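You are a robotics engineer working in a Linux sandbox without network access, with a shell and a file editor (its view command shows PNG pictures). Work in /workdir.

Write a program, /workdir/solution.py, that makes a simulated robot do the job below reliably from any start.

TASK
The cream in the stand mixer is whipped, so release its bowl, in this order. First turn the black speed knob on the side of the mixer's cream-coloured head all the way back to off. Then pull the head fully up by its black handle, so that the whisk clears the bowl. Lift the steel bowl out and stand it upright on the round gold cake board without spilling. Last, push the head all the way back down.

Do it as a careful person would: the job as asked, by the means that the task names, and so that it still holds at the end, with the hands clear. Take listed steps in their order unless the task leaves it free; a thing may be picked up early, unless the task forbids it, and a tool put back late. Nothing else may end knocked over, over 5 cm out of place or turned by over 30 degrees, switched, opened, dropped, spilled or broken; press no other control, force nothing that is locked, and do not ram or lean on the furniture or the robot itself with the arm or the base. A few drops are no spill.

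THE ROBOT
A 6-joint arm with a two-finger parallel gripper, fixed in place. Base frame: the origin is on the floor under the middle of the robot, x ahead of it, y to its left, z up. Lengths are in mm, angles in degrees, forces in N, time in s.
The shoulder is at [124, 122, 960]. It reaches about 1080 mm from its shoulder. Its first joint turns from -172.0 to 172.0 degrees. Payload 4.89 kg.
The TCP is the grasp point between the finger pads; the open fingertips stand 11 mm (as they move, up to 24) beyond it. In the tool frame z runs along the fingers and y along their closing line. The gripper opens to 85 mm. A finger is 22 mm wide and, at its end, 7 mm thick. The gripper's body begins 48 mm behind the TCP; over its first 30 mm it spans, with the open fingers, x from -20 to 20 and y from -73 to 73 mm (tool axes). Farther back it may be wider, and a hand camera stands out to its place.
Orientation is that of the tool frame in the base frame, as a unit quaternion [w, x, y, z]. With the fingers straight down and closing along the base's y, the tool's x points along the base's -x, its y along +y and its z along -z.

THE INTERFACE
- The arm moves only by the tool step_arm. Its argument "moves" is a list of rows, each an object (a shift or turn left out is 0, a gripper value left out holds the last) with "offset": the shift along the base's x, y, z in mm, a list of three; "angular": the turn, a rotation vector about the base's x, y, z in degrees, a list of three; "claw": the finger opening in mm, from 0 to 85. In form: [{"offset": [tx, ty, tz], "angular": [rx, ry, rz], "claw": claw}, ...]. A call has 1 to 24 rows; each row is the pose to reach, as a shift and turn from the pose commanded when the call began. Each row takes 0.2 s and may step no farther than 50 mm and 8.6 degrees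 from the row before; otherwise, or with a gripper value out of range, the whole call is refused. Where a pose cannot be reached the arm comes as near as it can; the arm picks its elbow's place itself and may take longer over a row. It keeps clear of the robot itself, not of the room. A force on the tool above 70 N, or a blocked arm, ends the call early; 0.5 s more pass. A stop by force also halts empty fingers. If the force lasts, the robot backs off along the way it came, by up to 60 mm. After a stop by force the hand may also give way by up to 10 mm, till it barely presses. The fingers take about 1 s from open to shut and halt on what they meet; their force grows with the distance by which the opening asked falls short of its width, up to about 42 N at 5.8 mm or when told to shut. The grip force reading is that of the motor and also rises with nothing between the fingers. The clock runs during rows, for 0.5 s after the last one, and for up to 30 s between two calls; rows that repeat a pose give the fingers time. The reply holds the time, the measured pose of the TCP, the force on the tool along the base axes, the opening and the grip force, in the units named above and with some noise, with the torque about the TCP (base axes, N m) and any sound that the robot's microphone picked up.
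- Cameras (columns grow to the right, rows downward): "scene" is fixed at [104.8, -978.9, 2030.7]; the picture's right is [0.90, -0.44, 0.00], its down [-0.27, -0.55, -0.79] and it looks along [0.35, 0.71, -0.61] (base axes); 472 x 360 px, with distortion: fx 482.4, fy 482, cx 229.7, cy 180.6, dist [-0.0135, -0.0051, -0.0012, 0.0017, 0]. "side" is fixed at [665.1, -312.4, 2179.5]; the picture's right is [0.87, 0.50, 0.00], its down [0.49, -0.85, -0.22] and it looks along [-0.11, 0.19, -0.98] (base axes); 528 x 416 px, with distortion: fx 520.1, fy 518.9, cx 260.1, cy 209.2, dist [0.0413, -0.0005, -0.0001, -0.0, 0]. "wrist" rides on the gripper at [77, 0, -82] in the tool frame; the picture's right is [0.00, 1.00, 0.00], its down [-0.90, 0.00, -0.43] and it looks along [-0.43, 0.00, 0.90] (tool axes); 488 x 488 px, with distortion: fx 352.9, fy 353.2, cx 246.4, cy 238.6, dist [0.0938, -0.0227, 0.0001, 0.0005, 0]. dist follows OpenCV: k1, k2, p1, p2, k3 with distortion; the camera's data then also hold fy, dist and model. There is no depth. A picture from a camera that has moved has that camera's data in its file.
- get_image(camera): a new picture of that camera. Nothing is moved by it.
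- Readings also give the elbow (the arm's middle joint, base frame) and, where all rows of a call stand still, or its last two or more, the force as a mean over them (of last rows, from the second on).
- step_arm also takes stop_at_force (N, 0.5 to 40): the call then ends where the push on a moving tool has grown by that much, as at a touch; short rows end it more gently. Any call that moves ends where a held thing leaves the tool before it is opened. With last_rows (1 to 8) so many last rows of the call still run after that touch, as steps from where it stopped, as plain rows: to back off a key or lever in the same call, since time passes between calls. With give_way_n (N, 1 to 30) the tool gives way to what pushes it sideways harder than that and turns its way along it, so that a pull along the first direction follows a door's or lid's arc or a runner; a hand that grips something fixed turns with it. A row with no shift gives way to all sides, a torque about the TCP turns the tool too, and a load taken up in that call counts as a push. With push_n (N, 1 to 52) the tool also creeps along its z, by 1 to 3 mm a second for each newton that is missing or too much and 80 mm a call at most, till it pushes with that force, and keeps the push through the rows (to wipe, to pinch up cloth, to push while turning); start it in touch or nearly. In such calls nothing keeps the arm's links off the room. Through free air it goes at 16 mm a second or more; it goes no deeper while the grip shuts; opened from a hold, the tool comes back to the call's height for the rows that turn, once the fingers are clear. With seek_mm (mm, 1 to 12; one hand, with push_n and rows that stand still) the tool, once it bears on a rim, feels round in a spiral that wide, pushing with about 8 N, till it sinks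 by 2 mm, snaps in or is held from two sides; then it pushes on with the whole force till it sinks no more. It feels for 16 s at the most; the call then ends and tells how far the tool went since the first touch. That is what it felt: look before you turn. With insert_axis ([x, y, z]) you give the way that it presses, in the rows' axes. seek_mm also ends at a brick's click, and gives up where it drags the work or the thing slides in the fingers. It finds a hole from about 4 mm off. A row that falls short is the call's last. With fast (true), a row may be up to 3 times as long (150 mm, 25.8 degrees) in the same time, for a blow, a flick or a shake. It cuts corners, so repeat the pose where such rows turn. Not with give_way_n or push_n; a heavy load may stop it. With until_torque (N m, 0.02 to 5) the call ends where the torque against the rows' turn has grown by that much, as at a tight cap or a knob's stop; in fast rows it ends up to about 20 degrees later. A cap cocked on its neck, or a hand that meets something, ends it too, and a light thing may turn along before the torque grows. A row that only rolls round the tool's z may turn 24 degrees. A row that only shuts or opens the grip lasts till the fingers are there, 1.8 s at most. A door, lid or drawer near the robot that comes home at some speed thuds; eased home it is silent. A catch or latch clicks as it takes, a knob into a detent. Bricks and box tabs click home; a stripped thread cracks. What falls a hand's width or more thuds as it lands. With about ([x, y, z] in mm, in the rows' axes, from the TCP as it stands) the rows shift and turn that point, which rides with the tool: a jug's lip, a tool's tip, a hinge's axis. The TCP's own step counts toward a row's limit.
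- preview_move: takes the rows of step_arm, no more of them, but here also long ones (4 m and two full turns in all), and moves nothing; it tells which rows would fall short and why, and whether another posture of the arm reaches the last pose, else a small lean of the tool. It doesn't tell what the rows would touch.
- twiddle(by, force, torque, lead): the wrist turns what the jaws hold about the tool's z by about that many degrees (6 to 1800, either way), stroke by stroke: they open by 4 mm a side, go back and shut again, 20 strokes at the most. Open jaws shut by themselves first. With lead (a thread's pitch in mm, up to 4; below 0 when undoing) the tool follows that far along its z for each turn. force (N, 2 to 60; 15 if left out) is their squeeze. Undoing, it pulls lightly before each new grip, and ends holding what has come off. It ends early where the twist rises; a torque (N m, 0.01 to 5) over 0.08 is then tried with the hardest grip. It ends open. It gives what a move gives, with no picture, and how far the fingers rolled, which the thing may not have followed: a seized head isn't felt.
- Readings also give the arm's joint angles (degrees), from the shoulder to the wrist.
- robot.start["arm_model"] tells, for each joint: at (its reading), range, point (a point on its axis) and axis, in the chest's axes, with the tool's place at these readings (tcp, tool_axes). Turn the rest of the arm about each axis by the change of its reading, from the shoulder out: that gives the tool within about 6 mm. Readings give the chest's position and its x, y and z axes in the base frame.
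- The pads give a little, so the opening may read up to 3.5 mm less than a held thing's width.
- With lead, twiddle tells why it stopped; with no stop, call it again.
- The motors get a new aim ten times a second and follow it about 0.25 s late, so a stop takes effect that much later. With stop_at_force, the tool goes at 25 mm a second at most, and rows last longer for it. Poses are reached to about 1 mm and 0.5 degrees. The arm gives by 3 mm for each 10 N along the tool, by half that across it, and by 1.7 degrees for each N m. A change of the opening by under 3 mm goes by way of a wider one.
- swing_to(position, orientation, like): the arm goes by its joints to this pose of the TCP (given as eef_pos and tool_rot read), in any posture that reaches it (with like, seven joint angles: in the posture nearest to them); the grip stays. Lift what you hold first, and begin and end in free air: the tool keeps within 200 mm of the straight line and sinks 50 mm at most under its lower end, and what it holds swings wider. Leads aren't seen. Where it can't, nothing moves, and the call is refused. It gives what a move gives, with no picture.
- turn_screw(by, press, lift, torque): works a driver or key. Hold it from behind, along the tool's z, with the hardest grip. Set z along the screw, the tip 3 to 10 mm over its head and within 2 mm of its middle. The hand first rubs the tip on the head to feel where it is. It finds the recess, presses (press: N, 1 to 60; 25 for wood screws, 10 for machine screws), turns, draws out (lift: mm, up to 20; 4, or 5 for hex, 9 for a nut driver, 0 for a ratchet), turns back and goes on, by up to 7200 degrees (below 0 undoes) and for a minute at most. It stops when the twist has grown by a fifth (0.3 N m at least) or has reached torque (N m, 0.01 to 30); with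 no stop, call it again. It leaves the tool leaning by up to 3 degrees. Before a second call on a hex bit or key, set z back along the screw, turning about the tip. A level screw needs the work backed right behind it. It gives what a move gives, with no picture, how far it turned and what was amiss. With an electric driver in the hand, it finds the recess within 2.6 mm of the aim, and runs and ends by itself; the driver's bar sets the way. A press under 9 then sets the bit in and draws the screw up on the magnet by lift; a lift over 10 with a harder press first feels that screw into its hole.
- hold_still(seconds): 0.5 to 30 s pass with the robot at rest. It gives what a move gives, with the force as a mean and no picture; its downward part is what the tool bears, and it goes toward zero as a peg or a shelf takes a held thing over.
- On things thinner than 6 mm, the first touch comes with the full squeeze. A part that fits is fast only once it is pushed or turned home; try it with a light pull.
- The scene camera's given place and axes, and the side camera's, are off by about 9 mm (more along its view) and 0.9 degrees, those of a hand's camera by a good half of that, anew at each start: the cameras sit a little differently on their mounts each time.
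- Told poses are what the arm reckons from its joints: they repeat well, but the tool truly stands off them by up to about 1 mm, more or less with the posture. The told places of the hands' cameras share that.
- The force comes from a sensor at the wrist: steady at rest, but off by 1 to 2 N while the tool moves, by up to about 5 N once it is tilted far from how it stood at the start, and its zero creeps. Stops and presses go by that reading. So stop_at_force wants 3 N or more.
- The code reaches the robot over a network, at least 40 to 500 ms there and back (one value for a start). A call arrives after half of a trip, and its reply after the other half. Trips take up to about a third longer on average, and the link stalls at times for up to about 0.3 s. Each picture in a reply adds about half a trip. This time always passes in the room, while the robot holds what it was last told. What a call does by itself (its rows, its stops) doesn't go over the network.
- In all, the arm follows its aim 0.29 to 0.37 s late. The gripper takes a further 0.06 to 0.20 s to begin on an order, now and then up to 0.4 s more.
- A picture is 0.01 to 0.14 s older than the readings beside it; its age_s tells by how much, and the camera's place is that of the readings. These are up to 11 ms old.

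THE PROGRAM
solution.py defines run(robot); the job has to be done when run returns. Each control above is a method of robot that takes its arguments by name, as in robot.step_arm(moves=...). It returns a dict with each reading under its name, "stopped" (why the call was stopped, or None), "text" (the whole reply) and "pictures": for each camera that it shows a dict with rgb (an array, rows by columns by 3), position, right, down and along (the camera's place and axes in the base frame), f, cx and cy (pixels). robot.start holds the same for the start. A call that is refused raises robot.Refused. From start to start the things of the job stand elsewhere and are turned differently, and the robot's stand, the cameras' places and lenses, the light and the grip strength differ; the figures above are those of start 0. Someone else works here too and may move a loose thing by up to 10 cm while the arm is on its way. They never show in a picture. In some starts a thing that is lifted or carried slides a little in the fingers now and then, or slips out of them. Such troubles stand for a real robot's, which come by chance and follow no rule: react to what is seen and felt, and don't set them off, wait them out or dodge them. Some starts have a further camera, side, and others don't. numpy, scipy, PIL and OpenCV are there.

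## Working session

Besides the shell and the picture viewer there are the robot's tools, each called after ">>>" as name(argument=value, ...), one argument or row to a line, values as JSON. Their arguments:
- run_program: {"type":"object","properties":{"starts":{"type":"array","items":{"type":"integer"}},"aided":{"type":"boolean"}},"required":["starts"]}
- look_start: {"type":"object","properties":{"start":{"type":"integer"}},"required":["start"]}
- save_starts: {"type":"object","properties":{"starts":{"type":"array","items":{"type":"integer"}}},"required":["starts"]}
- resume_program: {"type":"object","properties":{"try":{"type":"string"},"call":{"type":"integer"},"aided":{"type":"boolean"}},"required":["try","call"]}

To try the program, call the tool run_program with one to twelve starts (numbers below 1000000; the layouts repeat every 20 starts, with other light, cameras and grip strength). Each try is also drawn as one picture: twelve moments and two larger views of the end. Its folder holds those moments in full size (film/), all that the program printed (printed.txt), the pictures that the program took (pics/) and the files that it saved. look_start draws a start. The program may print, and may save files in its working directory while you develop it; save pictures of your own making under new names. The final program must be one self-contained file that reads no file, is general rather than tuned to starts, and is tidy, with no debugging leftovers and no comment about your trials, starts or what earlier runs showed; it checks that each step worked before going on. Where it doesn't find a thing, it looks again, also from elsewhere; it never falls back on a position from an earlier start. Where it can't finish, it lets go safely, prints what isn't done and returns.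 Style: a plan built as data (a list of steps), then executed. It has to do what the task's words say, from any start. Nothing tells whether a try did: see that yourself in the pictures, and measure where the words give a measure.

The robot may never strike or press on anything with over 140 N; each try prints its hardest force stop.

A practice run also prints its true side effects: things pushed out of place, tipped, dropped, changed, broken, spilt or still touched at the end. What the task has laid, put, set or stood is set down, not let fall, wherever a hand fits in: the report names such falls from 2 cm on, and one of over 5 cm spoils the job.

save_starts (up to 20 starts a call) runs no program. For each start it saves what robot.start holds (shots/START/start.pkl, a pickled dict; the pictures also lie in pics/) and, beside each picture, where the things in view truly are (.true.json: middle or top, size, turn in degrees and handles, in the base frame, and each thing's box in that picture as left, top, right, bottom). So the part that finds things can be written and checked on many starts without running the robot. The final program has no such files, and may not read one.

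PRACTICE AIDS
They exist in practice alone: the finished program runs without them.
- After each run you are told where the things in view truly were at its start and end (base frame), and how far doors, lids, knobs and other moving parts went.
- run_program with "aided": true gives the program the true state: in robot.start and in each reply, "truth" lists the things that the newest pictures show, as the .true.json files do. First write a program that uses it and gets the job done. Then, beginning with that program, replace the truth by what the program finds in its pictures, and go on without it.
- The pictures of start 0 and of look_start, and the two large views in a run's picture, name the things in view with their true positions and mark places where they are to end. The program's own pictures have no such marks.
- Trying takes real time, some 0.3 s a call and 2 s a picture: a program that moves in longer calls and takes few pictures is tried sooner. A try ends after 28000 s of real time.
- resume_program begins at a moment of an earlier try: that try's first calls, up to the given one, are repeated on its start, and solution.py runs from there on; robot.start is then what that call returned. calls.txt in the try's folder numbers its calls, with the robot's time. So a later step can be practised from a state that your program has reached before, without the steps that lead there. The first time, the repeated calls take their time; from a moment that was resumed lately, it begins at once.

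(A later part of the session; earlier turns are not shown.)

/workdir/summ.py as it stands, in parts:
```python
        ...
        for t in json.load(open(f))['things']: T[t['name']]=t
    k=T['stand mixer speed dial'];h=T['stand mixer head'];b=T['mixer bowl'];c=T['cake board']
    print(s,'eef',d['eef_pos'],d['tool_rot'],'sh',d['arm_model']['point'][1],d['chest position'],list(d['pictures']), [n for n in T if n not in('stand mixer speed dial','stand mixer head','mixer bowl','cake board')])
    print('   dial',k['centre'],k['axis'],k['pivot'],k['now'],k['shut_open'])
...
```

View /workdir/pics/m_wrist0.png

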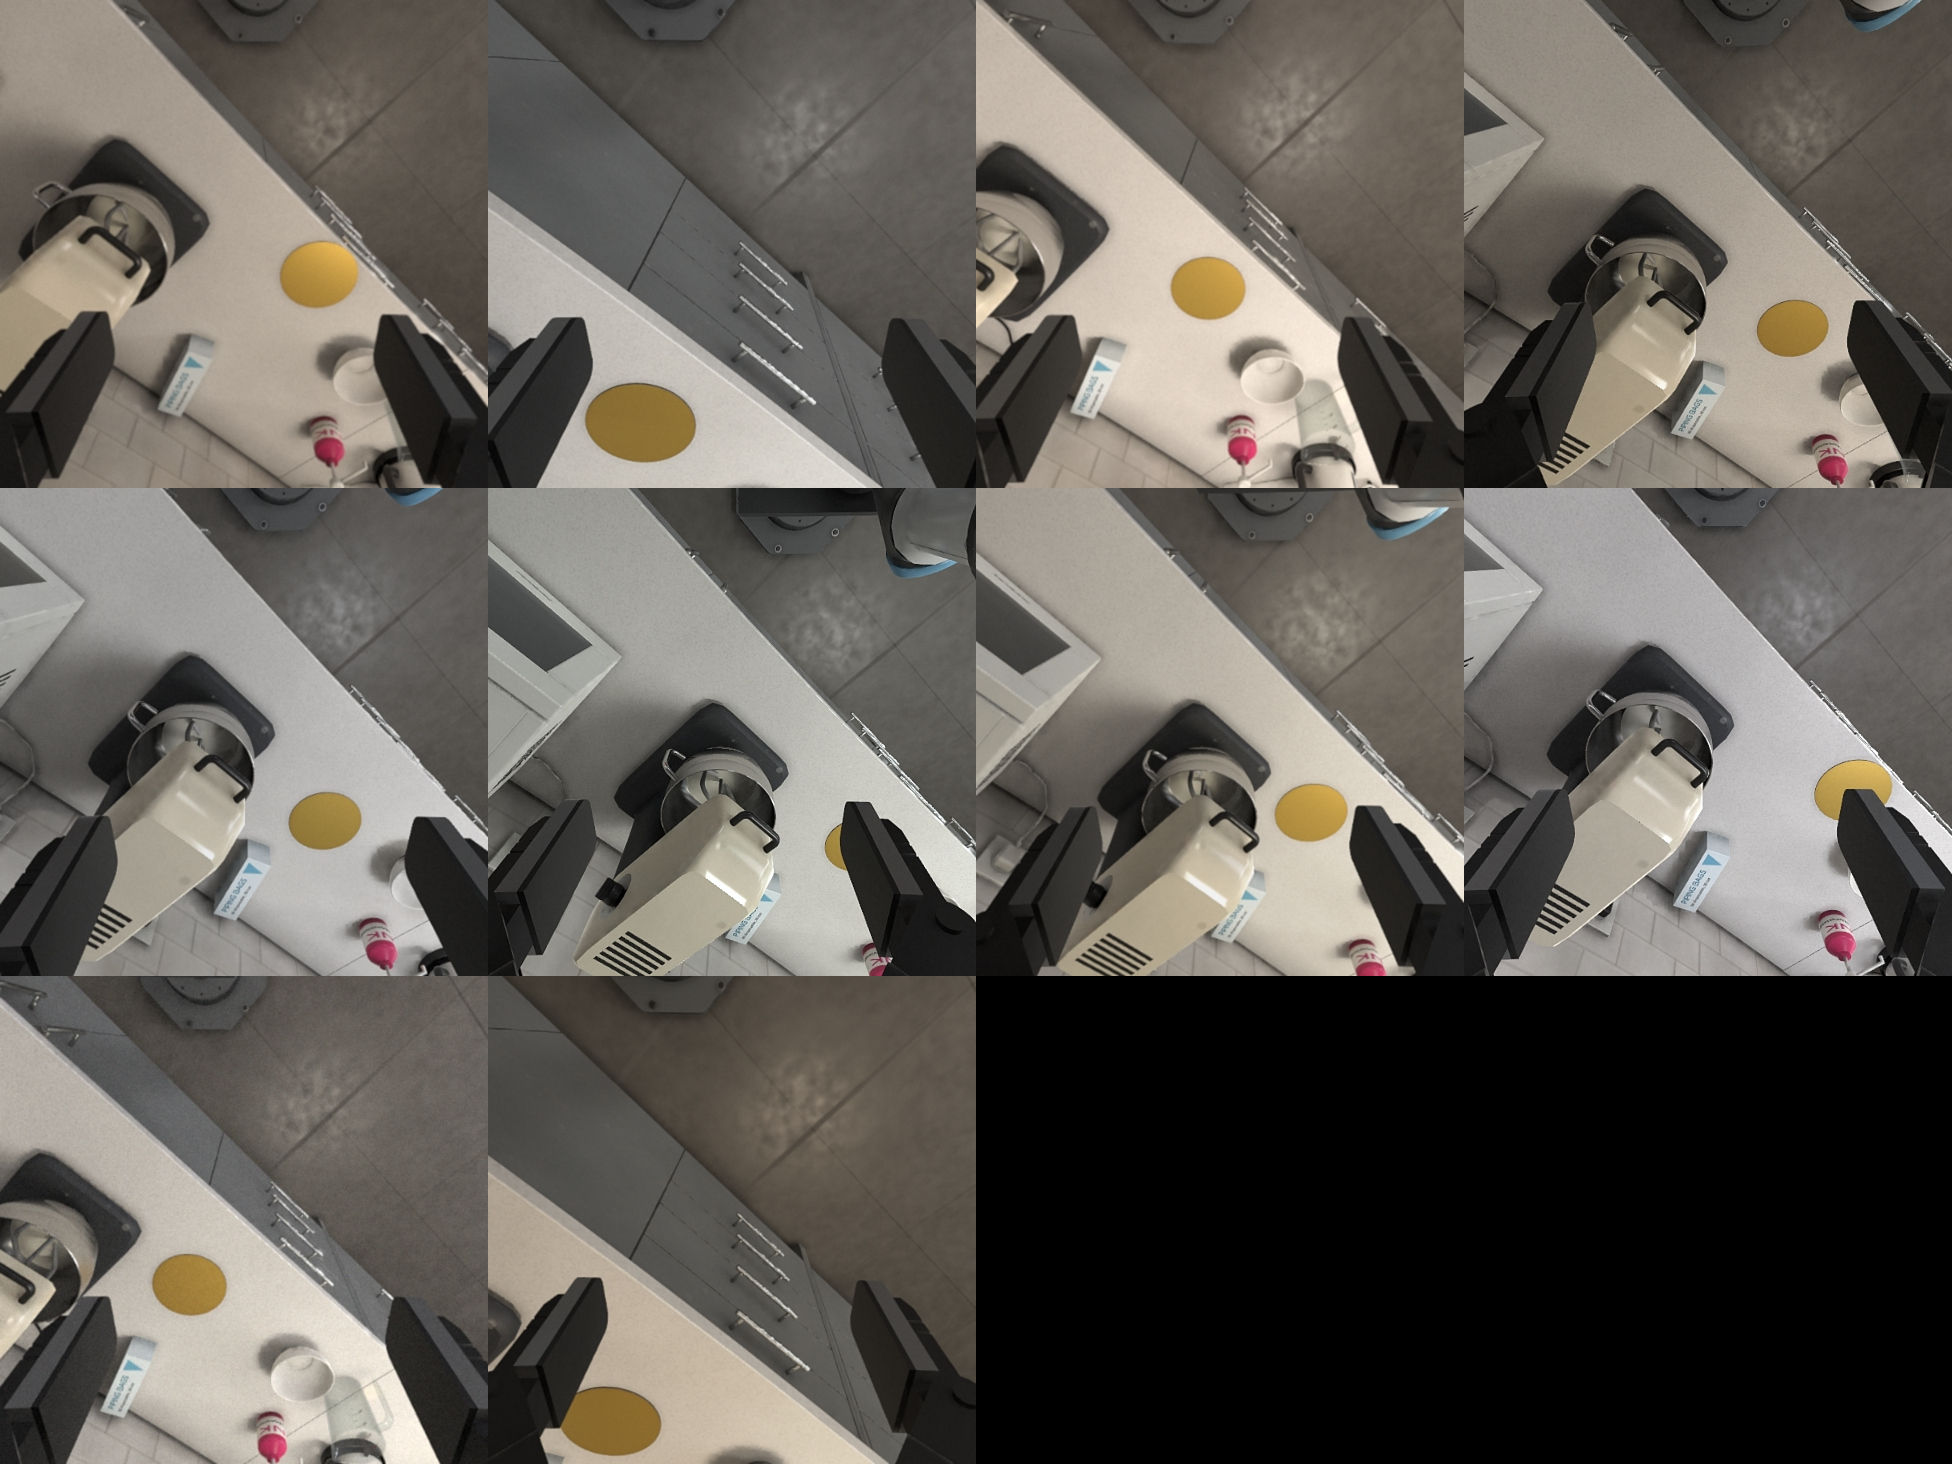

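View /workdir/pics/m_scene0.png

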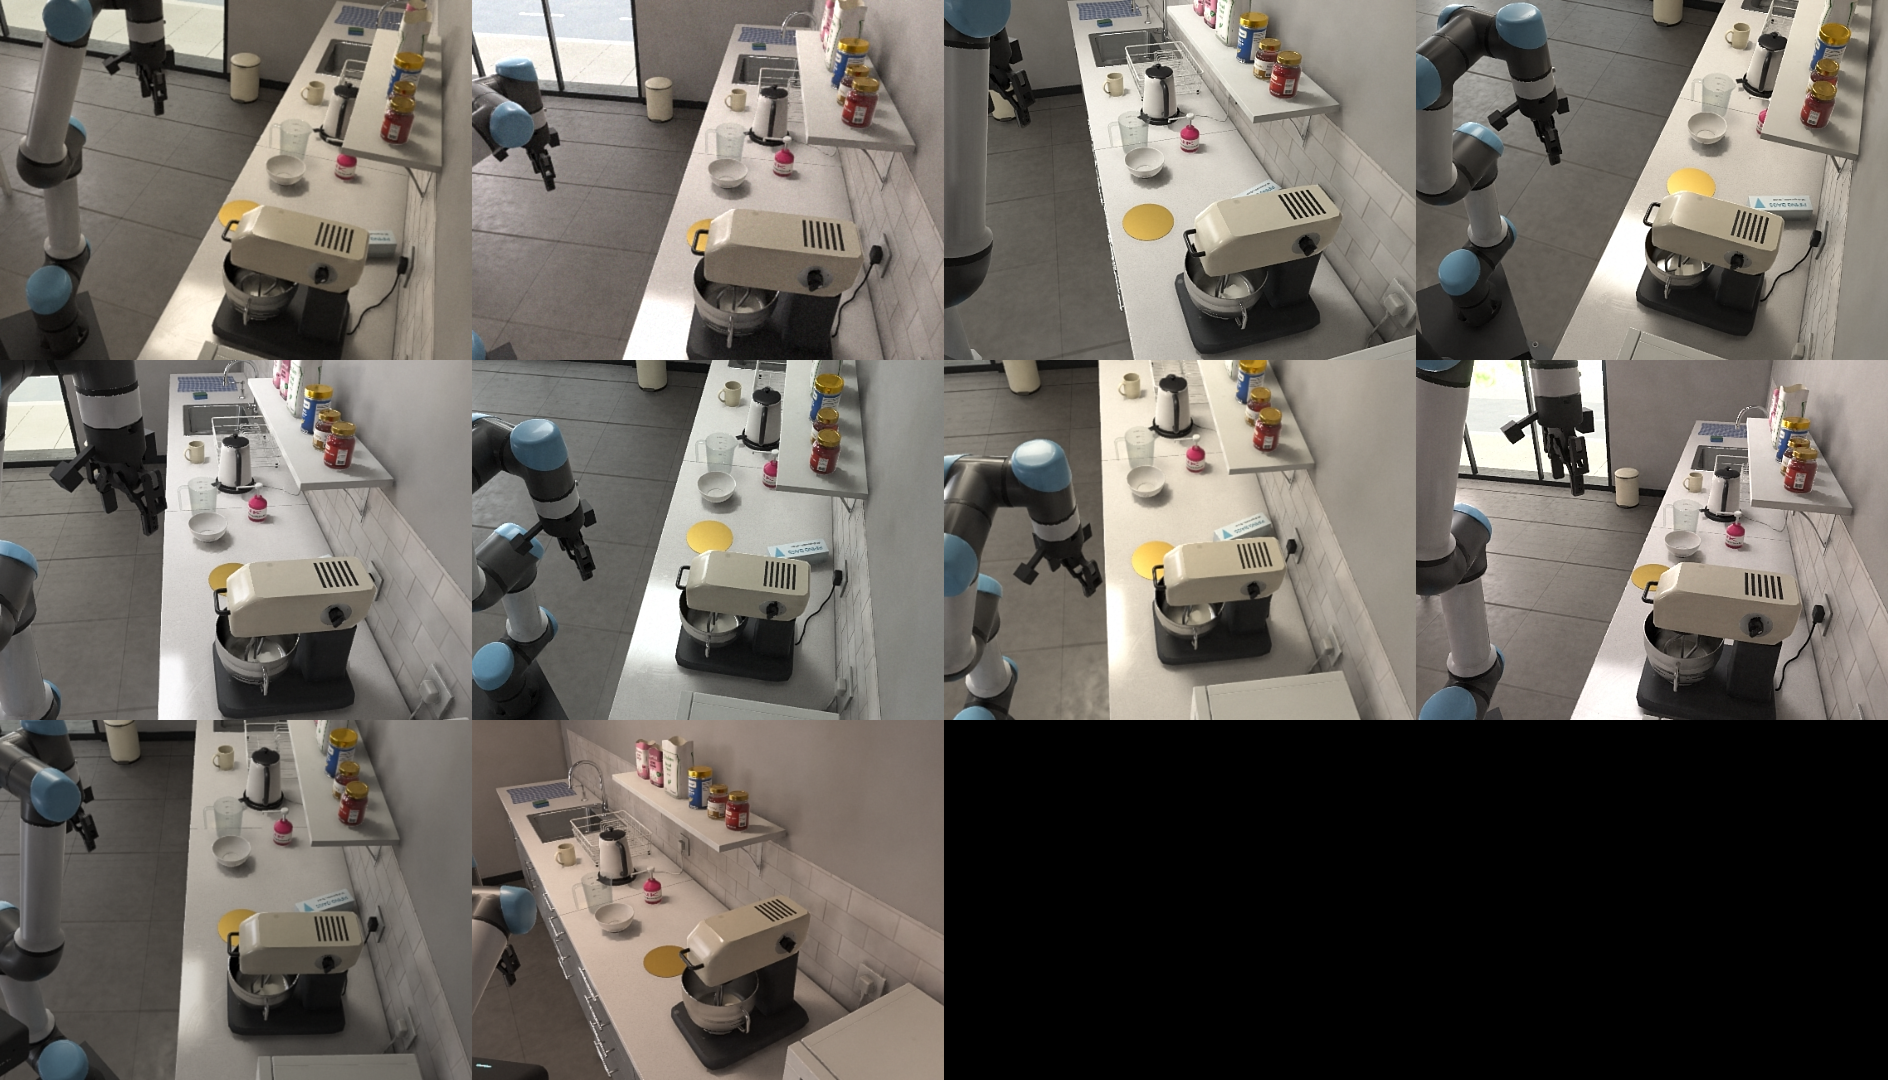

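View /workdir/pics/m_side0.png

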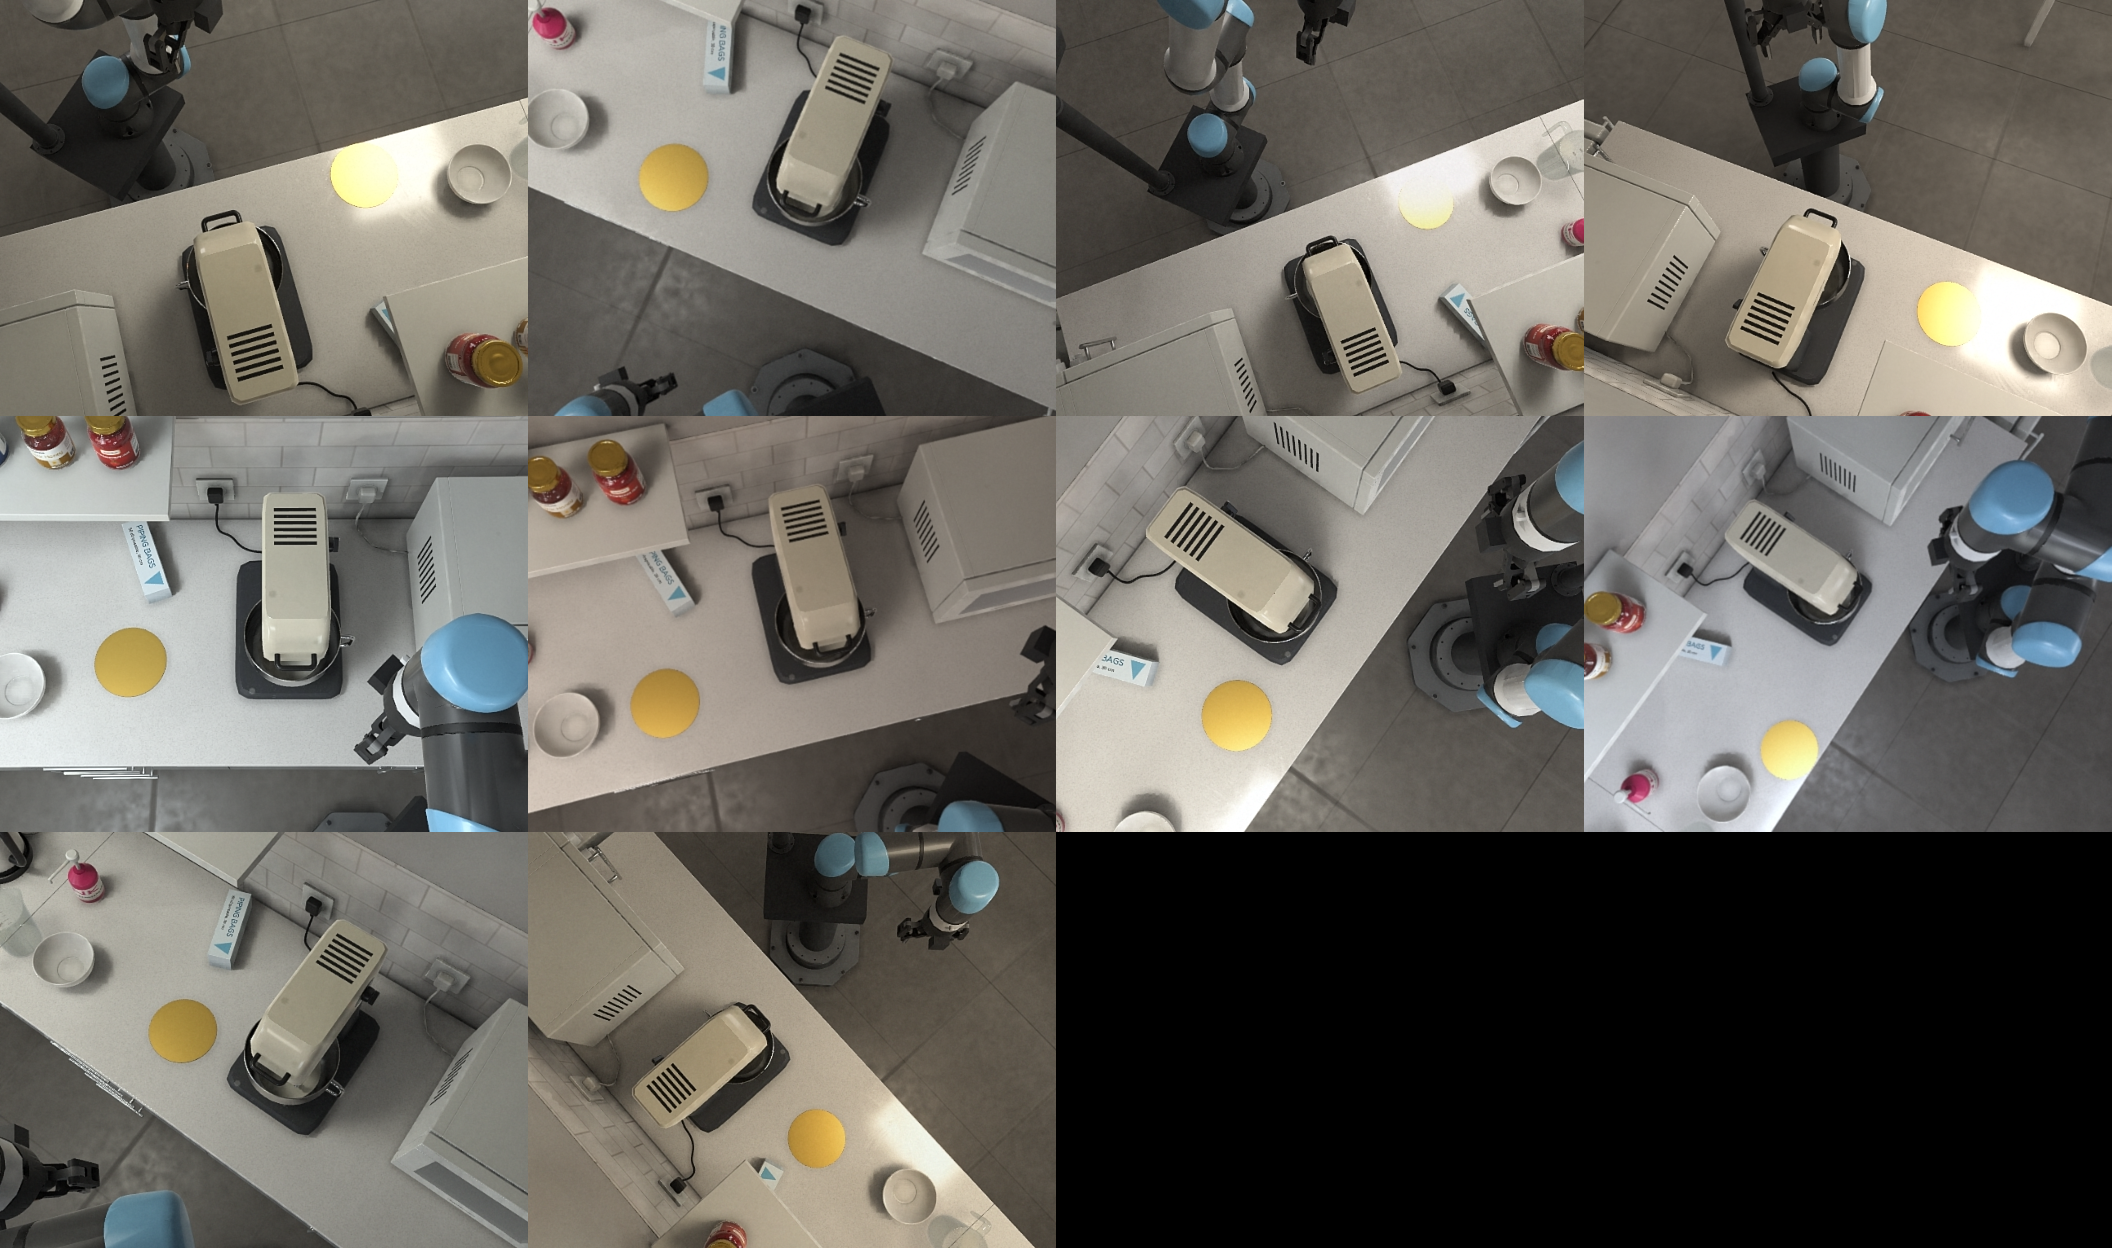

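```bash
cd /workdir; mkdir -p dev; cat > dev/u.py <<'E'
import pickle, json, glob, numpy as np, cv2
from PIL import Image, ImageDraw
def truth(s):
    T={}
    for f in glob.glob(f'/workdir/shots/{s}/pics/*.true.json'):
        for t in json.load(open(f))['things']: T[t['name']]=t
    return T
def start(s): return pickle.load(open(f'/workdir/shots/{s}/start.pkl','rb'))
RM=np.array([[-1,1,0],[-1,-1,0],[0,0,2**.5]]).T/2**.5   # columns: forward, knob side, up
def origin(s):
    p=np.array(truth(s)['stand mixer head']['pivot']);p[2]=0;return p
def loadpic(path):
    c=json.load(open(path.replace('.png','.json')))
    c={k:(np.array(v) if isinstance(v,list) else v) for k,v in c.items()}
    c['rgb']=np.array(Image.open(path).convert('RGB'));return c
def K(c): return np.array([[c['f'],0,c['cx']],[0,c['fy'],c['cy']],[0,0,1]])
def ray(c,px):
    n=cv2.undistortPoints(np.array(px,float).reshape(-1,1,2),K(c),np.array(c['dist'],float)).reshape(-1,2)
    d=n[:,:1]*c['right']+n[:,1:]*c['down']+c['along'];return d/np.linalg.norm(d,axis=1,keepdims=True)
def proj(c,P):
    P=np.array(P,float).reshape(-1,3)-c['position']
    Q=np.stack([P@c['right'],P@c['down'],P@c['along']],1)
    return cv2.projectPoints(Q,np.zeros(3),np.zeros(3),K(c),np.array(c['dist'],float))[0].reshape(-1,2)
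def tri(rays):
    A=np.zeros((3,3));b=np.zeros(3)
    for o,d in rays:
        M=np.eye(3)-np.outer(d,d);A+=M;b+=M@o
    p=np.linalg.solve(A,b)
    return p,[round(float(np.linalg.norm(np.cross(p-o,d))),1) for o,d in rays]
def ortho(c,O,z,xr=(-250,650),yr=(-800,800),sc=0.6):
    xs=np.arange(xr[0],xr[1],1/sc);ys=np.arange(yr[0],yr[1],1/sc)
    Y,X=np.meshgrid(ys,xs)
    P=np.stack([X,Y,np.full_like(X,z)],-1).reshape(-1,3)@RM.T+O
    px=proj(c,P).reshape(X.shape+(2,)).astype(np.float32)
    return cv2.remap(c['rgb'],px[...,0],px[...,1],cv2.INTER_LINEAR)
def montage(ims,cols,path):
    ims=[Image.fromarray(i) if isinstance(i,np.ndarray) else (Image.open(i) if isinstance(i,str) else i) for i in ims]
    w=max(i.width for i in ims);h=max(i.height for i in ims)
    M=Image.new('RGB',(w*cols,h*((len(ims)+cols-1)//cols)))
    for i,im in enumerate(ims): M.paste(im,(i%cols*w,i//cols*h))
    M.save(path)
E
cat > dev/a.py <<'E'
from u import *
def pt(obs):
    rays=[]
    for s,cam,px in obs:
        c=start(s)['pictures'][cam]
        rays.append((RM.T@(c['position']-origin(s)),RM.T@ray(c,px)[0]))
    p,e=tri(rays);return p.round(),e
# microwave top front corner (near mixer) ; shelf front corner
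print('shelf front near corner',pt([(4,'side',(170,520-416)),(0,'side',(386,295)),(3,'side',(1885-1584,343)),(5,'side',(688-528,542-416)),(4,'scene',(297,487-360)),(9,'scene',(718-472,848-720))]))
print('mw top front',pt([(0,'side',(75,291)),(9,'scene',(790-472,1049-720)),(6,'scene',(1193-944,686-360)),(5,'scene',(690-472,694-360))]))
print('mw top back',pt([(4,'side',(437,478-416)),(9,'scene',(909-472,984-720)),(6,'scene',(1342-944,672-360))]))
ims=[]
for s in (0,1,4,5,8,9):
    c=start(s)['pictures']['side'];im=ortho(c,origin(s),910).copy()
    for x in range(-200,650,100): cv2.line(im,(0,int((x+250)*.6)),(2000,int((x+250)*.6)),(255,0,0) if x==0 else (0,160,255),1)
    for y in range(-800,800,100): cv2.line(im,(int((y+800)*.6),0),(int((y+800)*.6),2000),(255,0,0) if y==0 else (0,160,255),1)
    ims.append(im)
montage(ims,2,'/workdir/pics/o.png')
for s in range(20):
    print(s,'base',(RM.T@(np.array([60,0,0])-origin(s))).round(),'board',(RM.T@(np.array(truth(s)['cake board']['centre'])-origin(s))).round(),'tcp',(RM.T@(np.array(start(s)['eef_pos'])-origin(s))).round(),start(s)['joint angles'])
E
cd dev; python3 a.py
```

```text
shelf front near corner (array([  82., -220., 1353.]), [5.2, 1.8, 6.1, 11.0, 10.8, 6.2])
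mw top front (array([ 237.,  301., 1171.]), [7.7, 5.9, 10.6, 19.7])
mw top back (array([-102.,  302., 1187.]), [7.7, 7.0, 2.5])
0 base [740. 187.   0.] board [ 369. -372.  911.] tcp [ 494.  -29. 1504.] [-27.8, 7.5, 0.0, 13.9, 21.5, 90.0, -27.7]
1 base [791. 238.   0.] board [ 298. -325.  911.] tcp [ 709. -127. 1230.] [11.4, -17.6, 0.0, 91.7, 74.2, 90.1, 11.3]
2 base [740. 187.   0.] board [ 325. -366.  911.] tcp [ 614. -120. 1504.] [-1.2, 8.4, 0.0, 12.7, 21.2, 90.0, -1.2]
3 base [791. 238.   0.] board [ 269. -367.  911.] tcp [ 478.  122. 1504.] [-48.5, 8.6, 0.0, 12.4, 21.0, 90.0, -48.5]
4 base [741. 238.   0.] board [ 216. -374.  911.] tcp [ 438.  104. 1504.] [-45.0, 8.3, 0.0, 12.9, 21.2, 90.0, -45.0]
5 base [791. 238.   0.] board [ 279. -403.  911.] tcp [ 451.  214. 1504.] [-64.2, 10.9, 0.0, 9.0, 19.8, 90.0, -64.2]
6 base [791. 287.   0.] board [ 278. -278.  911.] tcp [ 467.  199. 1504.] [-53.4, 9.1, 0.0, 11.6, 20.8, 90.0, -53.4]
7 base [691. 288.   0.] board [ 367. -435.  911.] tcp [ 427.   92. 1504.] [-32.5, 7.6, 0.0, 13.8, 21.5, 90.0, -32.5]
8 base [741. 238.   0.] board [ 253. -283.  911.] tcp [ 642.  -80. 1504.] [3.9, 8.8, 0.0, 12.1, 20.9, 90.0, 3.8]
9 base [791. 238.   0.] board [ 198. -341.  911.] tcp [ 707. -126. 1230.] [11.0, -17.6, 0.0, 91.9, 74.2, 90.0, 11.0]
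10 base [691. 187.   0.] board [ 271. -258.  911.] tcp [ 604. -175. 1229.] [10.4, -17.8, 0.0, 92.0, 74.2, 90.0, 10.4]
11 base [741. 238.   0.] board [ 190. -422.  911.] tcp [ 556.  -34. 1504.] [-13.5, 7.7, 0.0, 13.9, 21.3, 90.0, -13.4]
12 base [740. 187.   0.] board [ 369. -315.  911.] tcp [ 401.  162. 1504.] [-64.0, 10.8, 0.0, 9.1, 19.9, 90.0, -64.0]
13 base [791. 238.   0.] board [ 284. -395.  911.] tcp [ 712. -130. 1229.] [12.1, -17.3, 0.0, 91.7, 74.4, 90.0, 12.0]
14 base [791. 238.   0.] board [ 371. -289.  911.] tcp [ 709. -128. 1230.] [11.5, -17.6, 0.0, 91.8, 74.4, 90.1, 11.5]
15 base [691. 288.   0.] board [ 265. -385.  911.] tcp [ 347.  298. 1504.] [-69.6, 12.1, 0.0, 7.0, 19.1, 90.0, -69.5]
16 base [740. 288.   0.] board [ 370. -339.  911.] tcp [ 525.   41. 1504.] [-20.1, 7.4, 0.0, 14.3, 21.6, 90.1, -20.2]
17 base [691. 288.   0.] board [ 219. -304.  911.] tcp [ 411.  114. 1504.] [-37.1, 7.9, 0.0, 13.6, 21.4, 90.0, -37.1]
18 base [791. 287.   0.] board [ 314. -272.  911.] tcp [ 446.  308. 1504.] [-71.3, 12.6, 0.0, 6.2, 18.7, 90.0, -71.2]
19 base [791. 287.   0.] board [ 229. -313.  911.] tcp [ 644.  -10. 1504.] [-5.2, 8.2, 0.0, 13.1, 21.3, 90.0, -5.2]
```

View /workdir/pics/o.png

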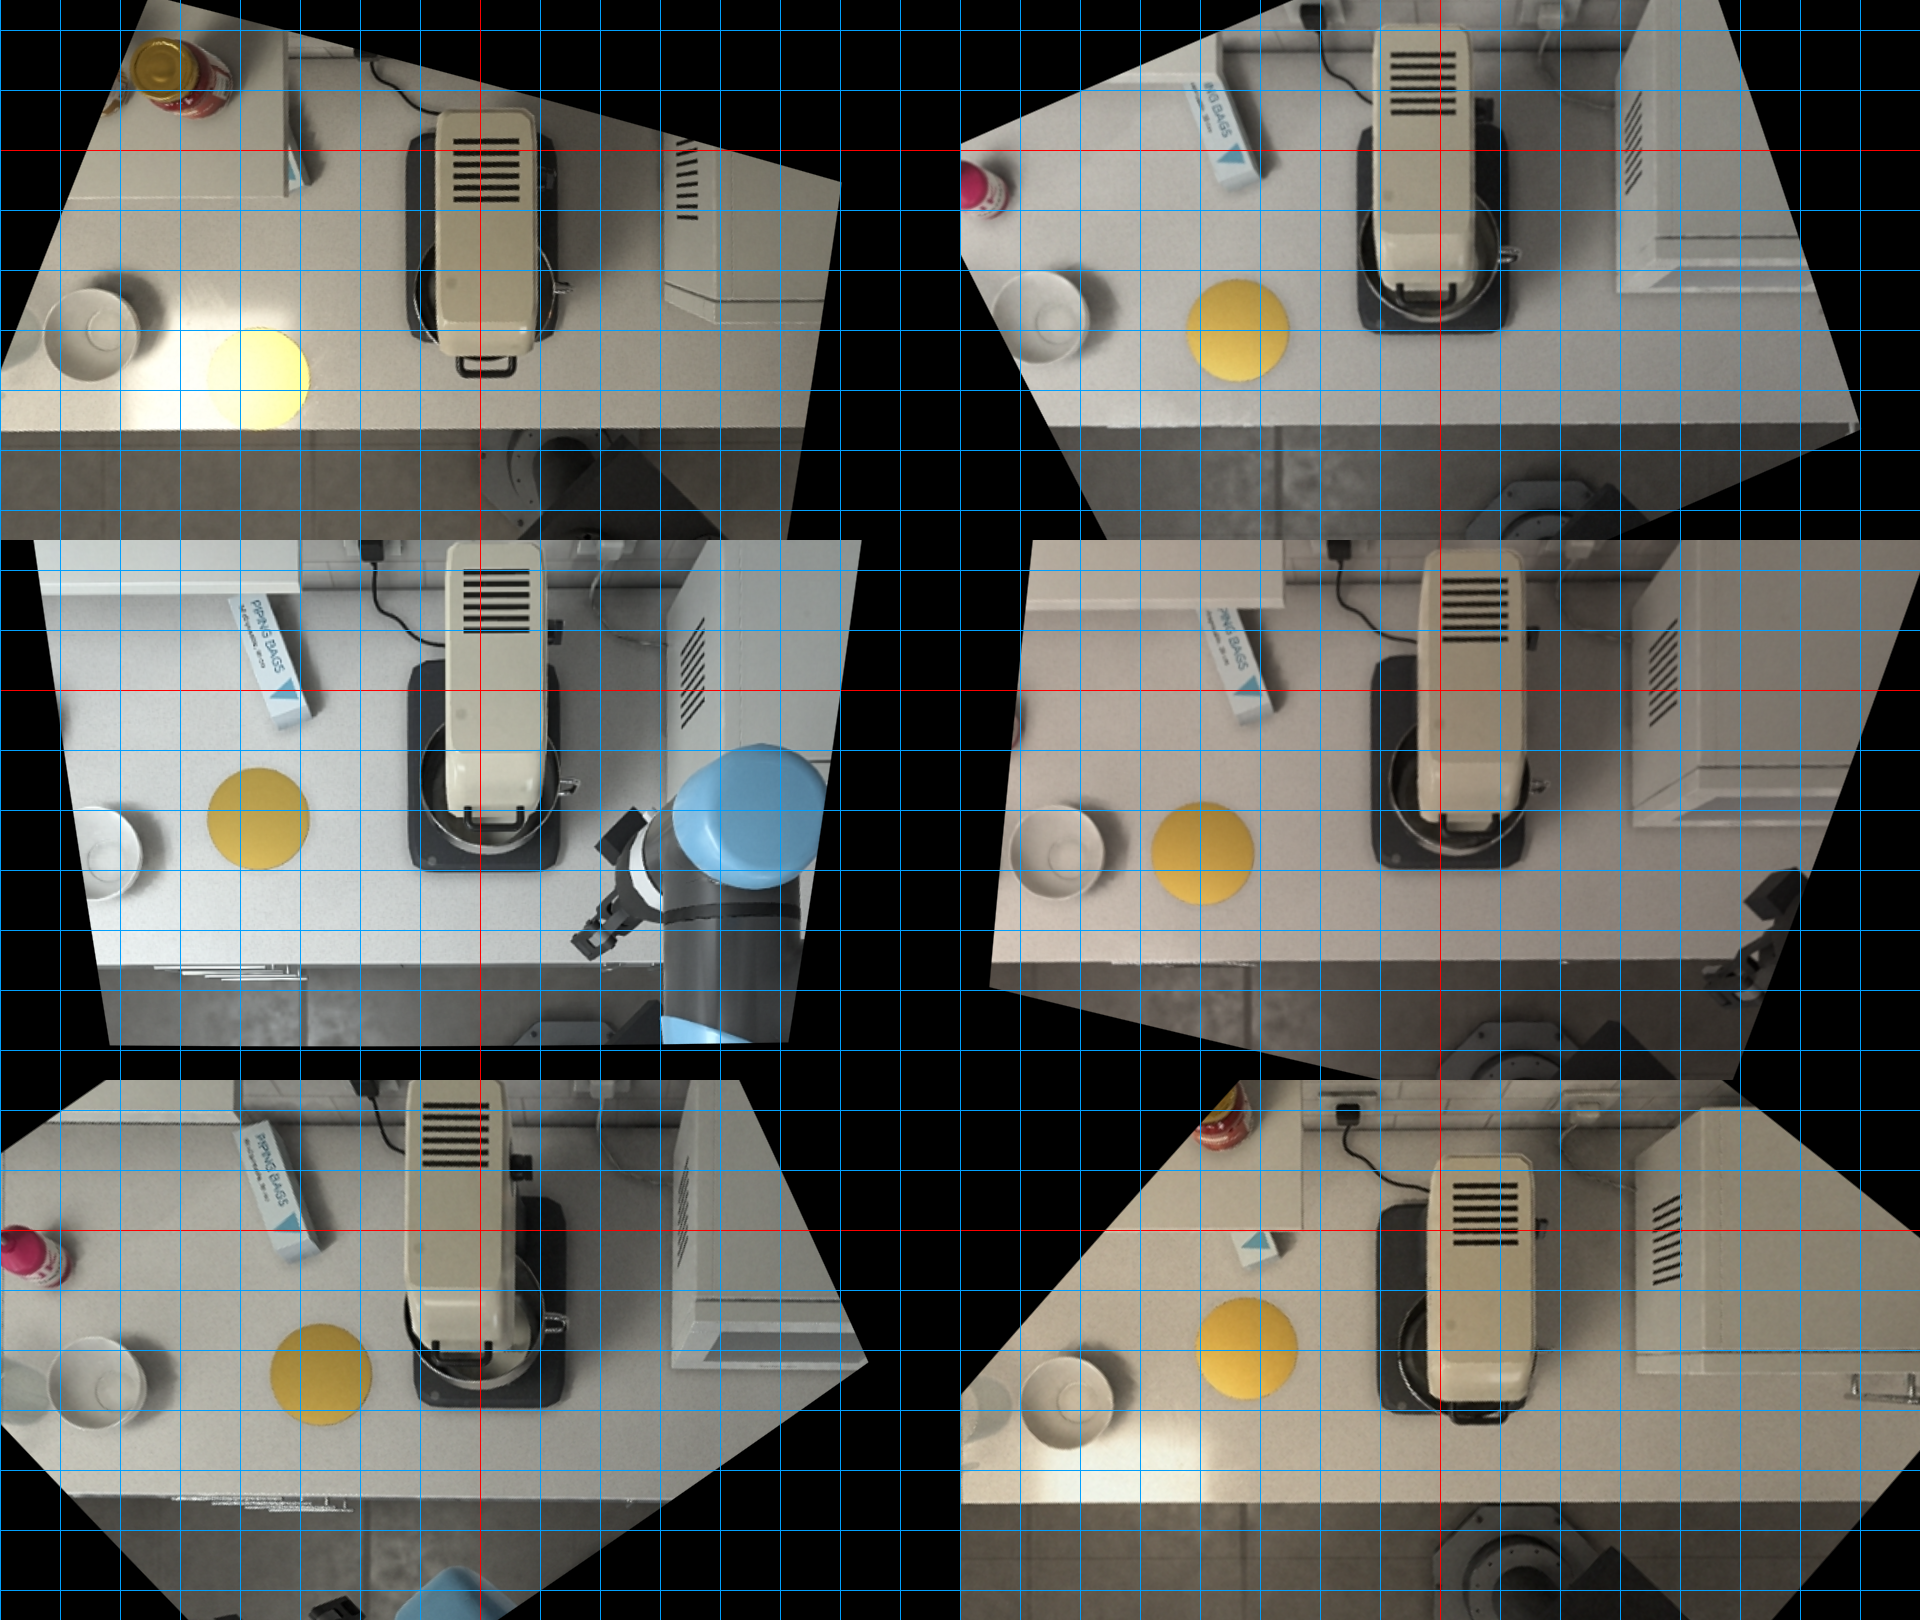

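```bash
cd /workdir/dev; cat > kin.py <<'E'
import numpy as np
from scipy.spatial.transform import Rotation as Rot
from u import *
class Kin:
    def __init__(s,st):
        m=st['arm_model'];k=[0,1,3,4,5,6]
        s.q0=np.array(m['at'])[k];s.rng=np.array(m['range'])[k]
        c=np.array(st['chest position'])
        s.p=np.array(m['point'])[k]+c;s.a=np.array(m['axis'])[k];s.a/=np.linalg.norm(s.a,axis=1,keepdims=True)
        s.tcp=np.array(m['tcp'])+c;s.R=Rot.from_matrix(np.array(m['tool_axes']).T).as_matrix()
    def fk(s,q):
        R=np.eye(3);t=np.zeros(3);P=[];A=[]
        for i in range(6):
            p=R@s.p[i]+t;a=R@s.a[i];P.append(p);A.append(a)
            r=Rot.from_rotvec(a*np.radians(q[i]-s.q0[i])).as_matrix()
            R=r@R;t=r@(t-p)+p
        return R@s.tcp+t,R@s.R,np.array(P),np.array(A)
    def ik(s,p,R,q,n=40):
        q=np.array(q,float)
        for i in range(n):
            t,r,P,A=s.fk(q)
            e=np.r_[p-t,300*Rot.from_matrix(R@r.T).as_rotvec()]
            if np.linalg.norm(e)<0.3:break
            J=np.r_[np.cross(A,t-P).T,300*A.T]
            dq=np.degrees(J.T@np.linalg.solve(J@J.T+25*np.eye(6),e))
            dq*=min(1,15/np.abs(dq).max())
            q=np.clip(q+dq,s.rng[:,0],s.rng[:,1])
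        return q,np.linalg.norm(e)
    def follow(s,q,p,R):
        p0,R0,_,_=s.fk(q);rv=Rot.from_matrix(R@R0.T).as_rotvec()
        n=int(max(np.linalg.norm(p-p0)/30,np.degrees(np.linalg.norm(rv))/5))+1
        out=[];emax=0
        for i in range(1,n+1):
            q,e=s.ik(p0+(p-p0)*i/n,Rot.from_rotvec(rv*i/n).as_matrix()@R0,q);out.append(q);emax=max(e,emax)
        return out,emax
    def spheres(s,q):
        t,R,P,A=s.fk(q);S=[]
        def cap(a,b,r,name):
            for f in np.linspace(0,1,max(2,int(np.linalg.norm(b-a)/20)+1)):S.append((*(a+(b-a)*f),r,name))
        cap(P[1],P[2]+A[1]*131,58,0);cap(P[2],P[2]+A[1]*140,62,0)
        cap(P[2],P[3],45,1);cap(P[3]+A[3]*15,P[4],45,2)
        w=t-R[:,2]*242
        cap(P[4]-(w-P[4])*0.2,w,45,3);cap(w-R[:,2]*20,t-R[:,2]*110,45,4)
        cap(t+R@[77,0,-82],t+R@[60,0,-100],25,5)
        return np.array(S)
def toolR(z,x):
    z=np.array(z,float);z/=np.linalg.norm(z);x=np.array(x,float);x-=z*(x@z);x/=np.linalg.norm(x)
    return np.c_[x,np.cross(z,x),z]
BOX={'mw':([-110,300,910],[245,800,1185]),'shelf':([-170,-1200,1325],[85,-218,1560]),'wall':([-400,-2000,0],[-168,2000,3000]),'counter':([-170,-2000,0],[460,2000,910])}
def clear(k,q,O,extra={}):
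    S=k.spheres(q);C=(S[:,:3]-O)@RM;out={}
    for n,(lo,hi) in {**BOX,**extra}.items():
        d=np.linalg.norm(np.maximum(0,np.maximum(lo-C,C-hi)),axis=1)-S[:,3];out[n]=(int(d.min()),int(S[d.argmin(),4]))
    return out
def camview(pos,target,side):
    """tool pose (mixer frame) for a camera at pos looking at target, camera displaced toward side"""
    a=np.array(target,float)-pos;Rc=toolR(a,side)
    R=Rc@Rot.from_rotvec([0,np.radians(25.5),0]).as_matrix()
    return np.array(pos)-R@[77,0,-82],R
def check(seq,starts=(0,1,7,10,18),extra={}):
    for s in starts:
        st=start(s);k=Kin(st);O=origin(s);q=k.q0;print('start',s)
        for name,p,R in seq:
            qs,e=k.follow(q,RM@p+O,RM@R);q=qs[-1]
            cs=[clear(k,x,O,extra) for x in qs]
            print('  ',name,np.round(p),q.round(),'err %.0f'%e,{n:min(c[n] for c in cs) for n in cs[0] if min(c[n] for c in cs)[0]<80})
E
cat > b.py <<'E'
from kin import *
seq=[('hi',np.array([400,0,1450.]),toolR([-.3,0,-1],[1,0,0])),
('top',*camview([330,0,1530],[120,0,1255],[1,0,0])),
('top2',*camview([200,-60,1530],[80,0,1255],[0,-1,0])),
('top3',*camview([330,0,1530],[120,0,1255],[1,0,0])),
('top4',*camview([150,160,1520],[80,0,1255],[0,1,0])),
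('knob1',*camview([200,260,1380],[50,72,1198],[1,0,0])),
('knob2',*camview([130,220,1290],[50,72,1198],[1,0,0])),
('knob3',*camview([200,260,1380],[50,72,1198],[1,0,0])),
('side',*camview([420,250,1300],[220,60,1100],[1,0,0])),
('front',*camview([500,60,1330],[280,0,1170],[0,1,0])),
('left',*camview([400,-260,1350],[200,0,1130],[1,0,0])),
]
check(seq,extra={'head':([-40,-62,1140],[310,62,1260])})
E
python3 b.py
```

```text
start 0
   hi [ 400.    0. 1450.] [-34. -10.  55.  62.  93.  10.] err 0 {}
   top [ 238.    0. 1466.] [-38.  22.  12.  45.  91.   6.] err 0 {}
   top2 [ 161.   -5. 1440.] [-45.  11.  41.  76.  76.  90.] err 0 {}
   top3 [ 238.    0. 1466.] [-38.  22.  11.  45.  91.   6.] err 0 {}
   top4 [ 131.   76. 1447.] [-50.  41.   2.  36.  84. -94.] err 169 {}
   knob1 [ 117.  205. 1327.] [-75. 112.   2. -66.  48. -36.] err 997 {'mw': (70, 5), 'wall': (79, 3), 'counter': (-62, 0), 'head': (49, 0)}
   knob2 [  54.  149. 1246.] [-70. 112.   2. -66.  39. -41.] err 886 {'counter': (-62, 0)}
   knob3 [ 117.  205. 1327.] [-75.  26.  35.  38.  49. -37.] err 0 {'mw': (-45, 1), 'wall': (72, 3), 'counter': (-62, 0)}
   side [ 329.  204. 1252.] [-90. -11.  88.  50.  53. -50.] err 0 {}
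   front [ 421.    4. 1273.] [-13. -32. 119. 130. 128. -67.] err 0 {}
   left [ 316. -203. 1301.] [ -1. 112.   2. -66. 128.  55.] err 890 {'counter': (-60, 0)}
start 1
   hi [ 400.    0. 1450.] [-28.  -1.  47.  63.  95.  16.] err 0 {}
   top [ 238.    0. 1466.] [ 28. -32. 158. -66. 167.  85.] err 1067 {}
   top2 [ 161.   -5. 1440.] [168. -51.  22.  -8.  55. 175.] err 1076 {'head': (40, 0)}
   top3 [ 238.    0. 1466.] [170. -16.   3. -33.  54. 175.] err 519 {}
   top4 [ 131.   76. 1447.] [160. -10.   2. -65.  58. 143.] err 584 {}
   knob1 [ 117.  205. 1327.] [170. -39.  80.  32.  89. 175.] err 729 {}
   knob2 [  54.  149. 1246.] [170. -47.  97.  39.  89. 175.] err 810 {}
   knob3 [ 117.  205. 1327.] [170. -39.  81.  32.  88. 175.] err 730 {}
   side [ 329.  204. 1252.] [170. -47.  95.  36.  87. 175.] err 539 {}
   front [ 421.    4. 1273.] [156. -61. 101.  45.  67. 160.] err 663 {'head': (60, 0)}
   left [ 316. -203. 1301.] [170. -51.   2. -24.  65. 175.] err 462 {'counter': (60, 0), 'head': (20, 1)}
start 7
   hi [ 400.    0. 1450.] [-14.  -5.  51.  60.  98.  30.] err 0 {}
   top [ 238.    0. 1466.] [-25.  25.   5.  42.  94.  19.] err 0 {}
   top2 [ 161.   -5. 1440.] [-33.  10.  44.  80.  81. 102.] err 0 {}
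   top3 [ 238.    0. 1466.] [-25.  25.   5.  42.  94.  19.] err 0 {}
   top4 [ 131.   76. 1447.] [-39.  25.  14.  54.  87. -84.] err 0 {}
   knob1 [ 117.  205. 1327.] [-68.  12.  56.  51.  46. -28.] err 0 {}
   knob2 [  54.  149. 1246.] [-63.  21.  59.  53.  37. -33.] err 0 {}
   knob3 [ 117.  205. 1327.] [-68.  12.  56.  51.  46. -28.] err 0 {}
   side [ 329.  204. 1252.] [-83. -24.  97.  52.  50. -42.] err 0 {}
   front [ 421.    4. 1273.] [  9. -22. 110. 114. 140. -41.] err 0 {}
   left [ 316. -203. 1301.] [  7. 112.   2. -66. 123.  61.] err 880 {'counter': (-62, 0)}
start 10
   hi [ 400.    0. 1450.] [-32. -15.  59.  60.  94.  12.] err 0 {}
   top [ 238.    0. 1466.] [-38.  11.  28.  51.  92.   7.] err 0 {}
   top2 [ 161.   -5. 1440.] [-45.   4.  50.  77.  76.  90.] err 0 {}
   top3 [ 238.    0. 1466.] [-38.  11.  28.  51.  92.   7.] err 0 {}
   top4 [ 131.   76. 1447.] [-50.  18.  25.  57.  84. -95.] err 0 {}
   knob1 [ 117.  205. 1327.] [-77.  18.  46.  39.  50. -40.] err 0 {}
   knob2 [  54.  149. 1246.] [-71.  26.  51.  40.  41. -44.] err 0 {}
   knob3 [ 117.  205. 1327.] [-77.  18.  46.  39.  50. -39.] err 0 {}
   side [ 329.  204. 1252.] [-96. -17.  91.  44.  56. -56.] err 0 {'counter': (75, 0)}
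   front [ 421.    4. 1273.] [ -5. -37. 120. 122. 133. -59.] err 0 {'counter': (77, 0)}
   left [ 316. -203. 1301.] [  2.  37.  19.  18. 126.  57.] err 0 {}
start 18
   hi [ 400.    0. 1450.] [-21.   4.  42.  62.  97.  23.] err 0 {}
   top [ 238.    0. 1466.] [-117.  -78.  149.  -53.   94.   47.] err 1096 {'head': (-45, 1)}
   top2 [ 161.   -5. 1440.] [-170.  -17.    2.  -65.  142. -108.] err 755 {'counter': (37, 0), 'head': (73, 0)}
   top3 [ 238.    0. 1466.] [-170.  -13.    2.  -38.  134. -175.] err 658 {}
   top4 [ 131.   76. 1447.] [-170.  -17.    2.  -26.  126. -175.] err 670 {}
   knob1 [ 117.  205. 1327.] [-170.  -63.   39.  -21.  129. -175.] err 600 {}
   knob2 [  54.  149. 1246.] [-170.  -78.   49.  -19.  138. -175.] err 640 {'counter': (62, 0), 'head': (73, 0)}
   knob3 [ 117.  205. 1327.] [-170.  -63.   39.  -21.  129. -175.] err 600 {'counter': (66, 0), 'head': (73, 0)}
   side [ 329.  204. 1252.] [-170.  -78.   81.   -1.  131. -175.] err 469 {'counter': (66, 0), 'head': (73, 0)}
   front [ 421.    4. 1273.] [-142.  -85.   80.    7.   36. -174.] err 4 {'counter': (77, 0)}
   left [ 316. -203. 1301.] [  1. 112.   2. -66. 126.  55.] err 885 {'counter': (-45, 1)}
```

```bash
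cd /workdir; cat > dev/head.py <<'E'
import numpy as np, pickle
from scipy.spatial.transform import Rotation as Rot
RM=np.array([[-1,1,0],[-1,-1,0],[0,0,2**.5]]).T/2**.5
def toolR(z,x):
    z=np.array(z,float);z/=np.linalg.norm(z);x=np.array(x,float);x-=z*(x@z);x/=np.linalg.norm(x)
    return np.c_[x,np.cross(z,x),z]
def camview(pos,target,side):
    a=np.array(target,float)-pos;Rc=toolR(a,side)
    R=Rc@Rot.from_rotvec([0,np.radians(25.5),0]).as_matrix()
    return np.array(pos)-R@[77,0,-82],R
def rot(ax,deg): return Rot.from_rotvec(np.array(ax,float)/np.linalg.norm(ax)*np.radians(deg)).as_matrix()
class A:
    def __init__(s,robot,O):
        s.r=robot;s.O=np.array(O,float);s.last=robot.start;s.p,s.R=s.meas()
    def meas(s):
        w,x,y,z=s.last['tool_rot']
        return RM.T@(np.array(s.last['eef_pos'])-s.O),RM.T@Rot.from_quat([x,y,z,w]).as_matrix()
    def log(s,tag):
        p,R=s.meas();l=s.last
        print(tag,'t',l['t'],'p',p.round(1),'dp',(p-s.p).round(1),'dr',np.degrees(Rot.from_matrix(R@s.R.T).as_rotvec()).round(1),'F',(RM.T@l['wrist_force']).round(1),'T',(RM.T@l['wrist_torque']).round(2),'w',l['gripper_width'],l['grip_force'],'q',np.round(l['joint angles']),l['stopped'],{k:v for k,v in l.items() if 'sound' in k or 'hear' in k})
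    def path(s,poses,claw=None,tag='',**kw):
        while poses:
            ch,poses=poses[:24],poses[24:]
            rows=[dict(offset=(RM@(p-s.p)).tolist(),angular=(RM@np.degrees(Rot.from_matrix(R@s.R.T).as_rotvec())).tolist(),**({} if claw is None else dict(claw=claw))) for p,R in ch]
            s.last=s.r.step_arm(moves=rows,**kw);s.p,s.R=ch[-1]
            s.log(tag)
            if s.last['stopped']: print(s.last['text']);s.p,s.R=s.meas();return False
        return True
    def go(s,p,R=None,step=40,turn=7,**kw):
        R=s.R if R is None else R;p=np.array(p,float);rv=Rot.from_matrix(R@s.R.T).as_rotvec()
        n=int(max(np.linalg.norm(p-s.p)/step,np.degrees(np.linalg.norm(rv))/turn))+1
        return s.path([(s.p+(p-s.p)*i/n,Rot.from_rotvec(rv*i/n).as_matrix()@s.R) for i in range(1,n+1)],**kw)
    def grip(s,w): s.path([(s.p,s.R)],claw=w,tag='grip')
    def pic(s,cam='wrist'):
        r=s.r.get_image(camera=cam)
        if 'truth' in r: print('   truth',[(t['name'][-4:],t.get('now'),(RM.T@(t['centre']-s.O)).round().tolist(),t.get('tilt')) for t in r['truth']])
        return r
E
cp dev/head.py solution.py; cat >> solution.py <<'E'
def run(robot):
    a=A(robot,[681,-356,0])
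    print(robot.start['truth'])
    seq=[('hi',np.array([400,0,1450.]),toolR([-.3,0,-1],[1,0,0])),
('top',*camview([330,0,1530],[120,0,1255],[1,0,0])),
('top2',*camview([200,-60,1530],[80,0,1255],[0,-1,0])),
('top3',*camview([240,0,1460],[60,0,1255],[1,0,0])),
('top4',*camview([150,160,1520],[80,0,1255],[0,1,0])),
('knob1',*camview([200,260,1380],[50,72,1198],[1,0,0])),
('knob2',*camview([130,220,1290],[50,72,1198],[1,0,0])),
('knob3',*camview([260,220,1330],[50,72,1198],[1,0,0])),
('side',*camview([420,250,1300],[220,60,1100],[1,0,0])),
('front',*camview([500,60,1330],[280,0,1170],[0,1,0])),
('front',*camview([520,-60,1300],[280,0,1150],[1,0,0])),
('left',*camview([400,-260,1350],[200,0,1130],[1,0,0])),
]
    for n,p,R in seq:
        a.go(p,R,tag=n); r=a.pic()
    print(a.last['text']);print(a.last.keys());print(r['text']);print(r.keys())
    a.pic('scene');a.pic('side')
E
```

```text
(no output)
```

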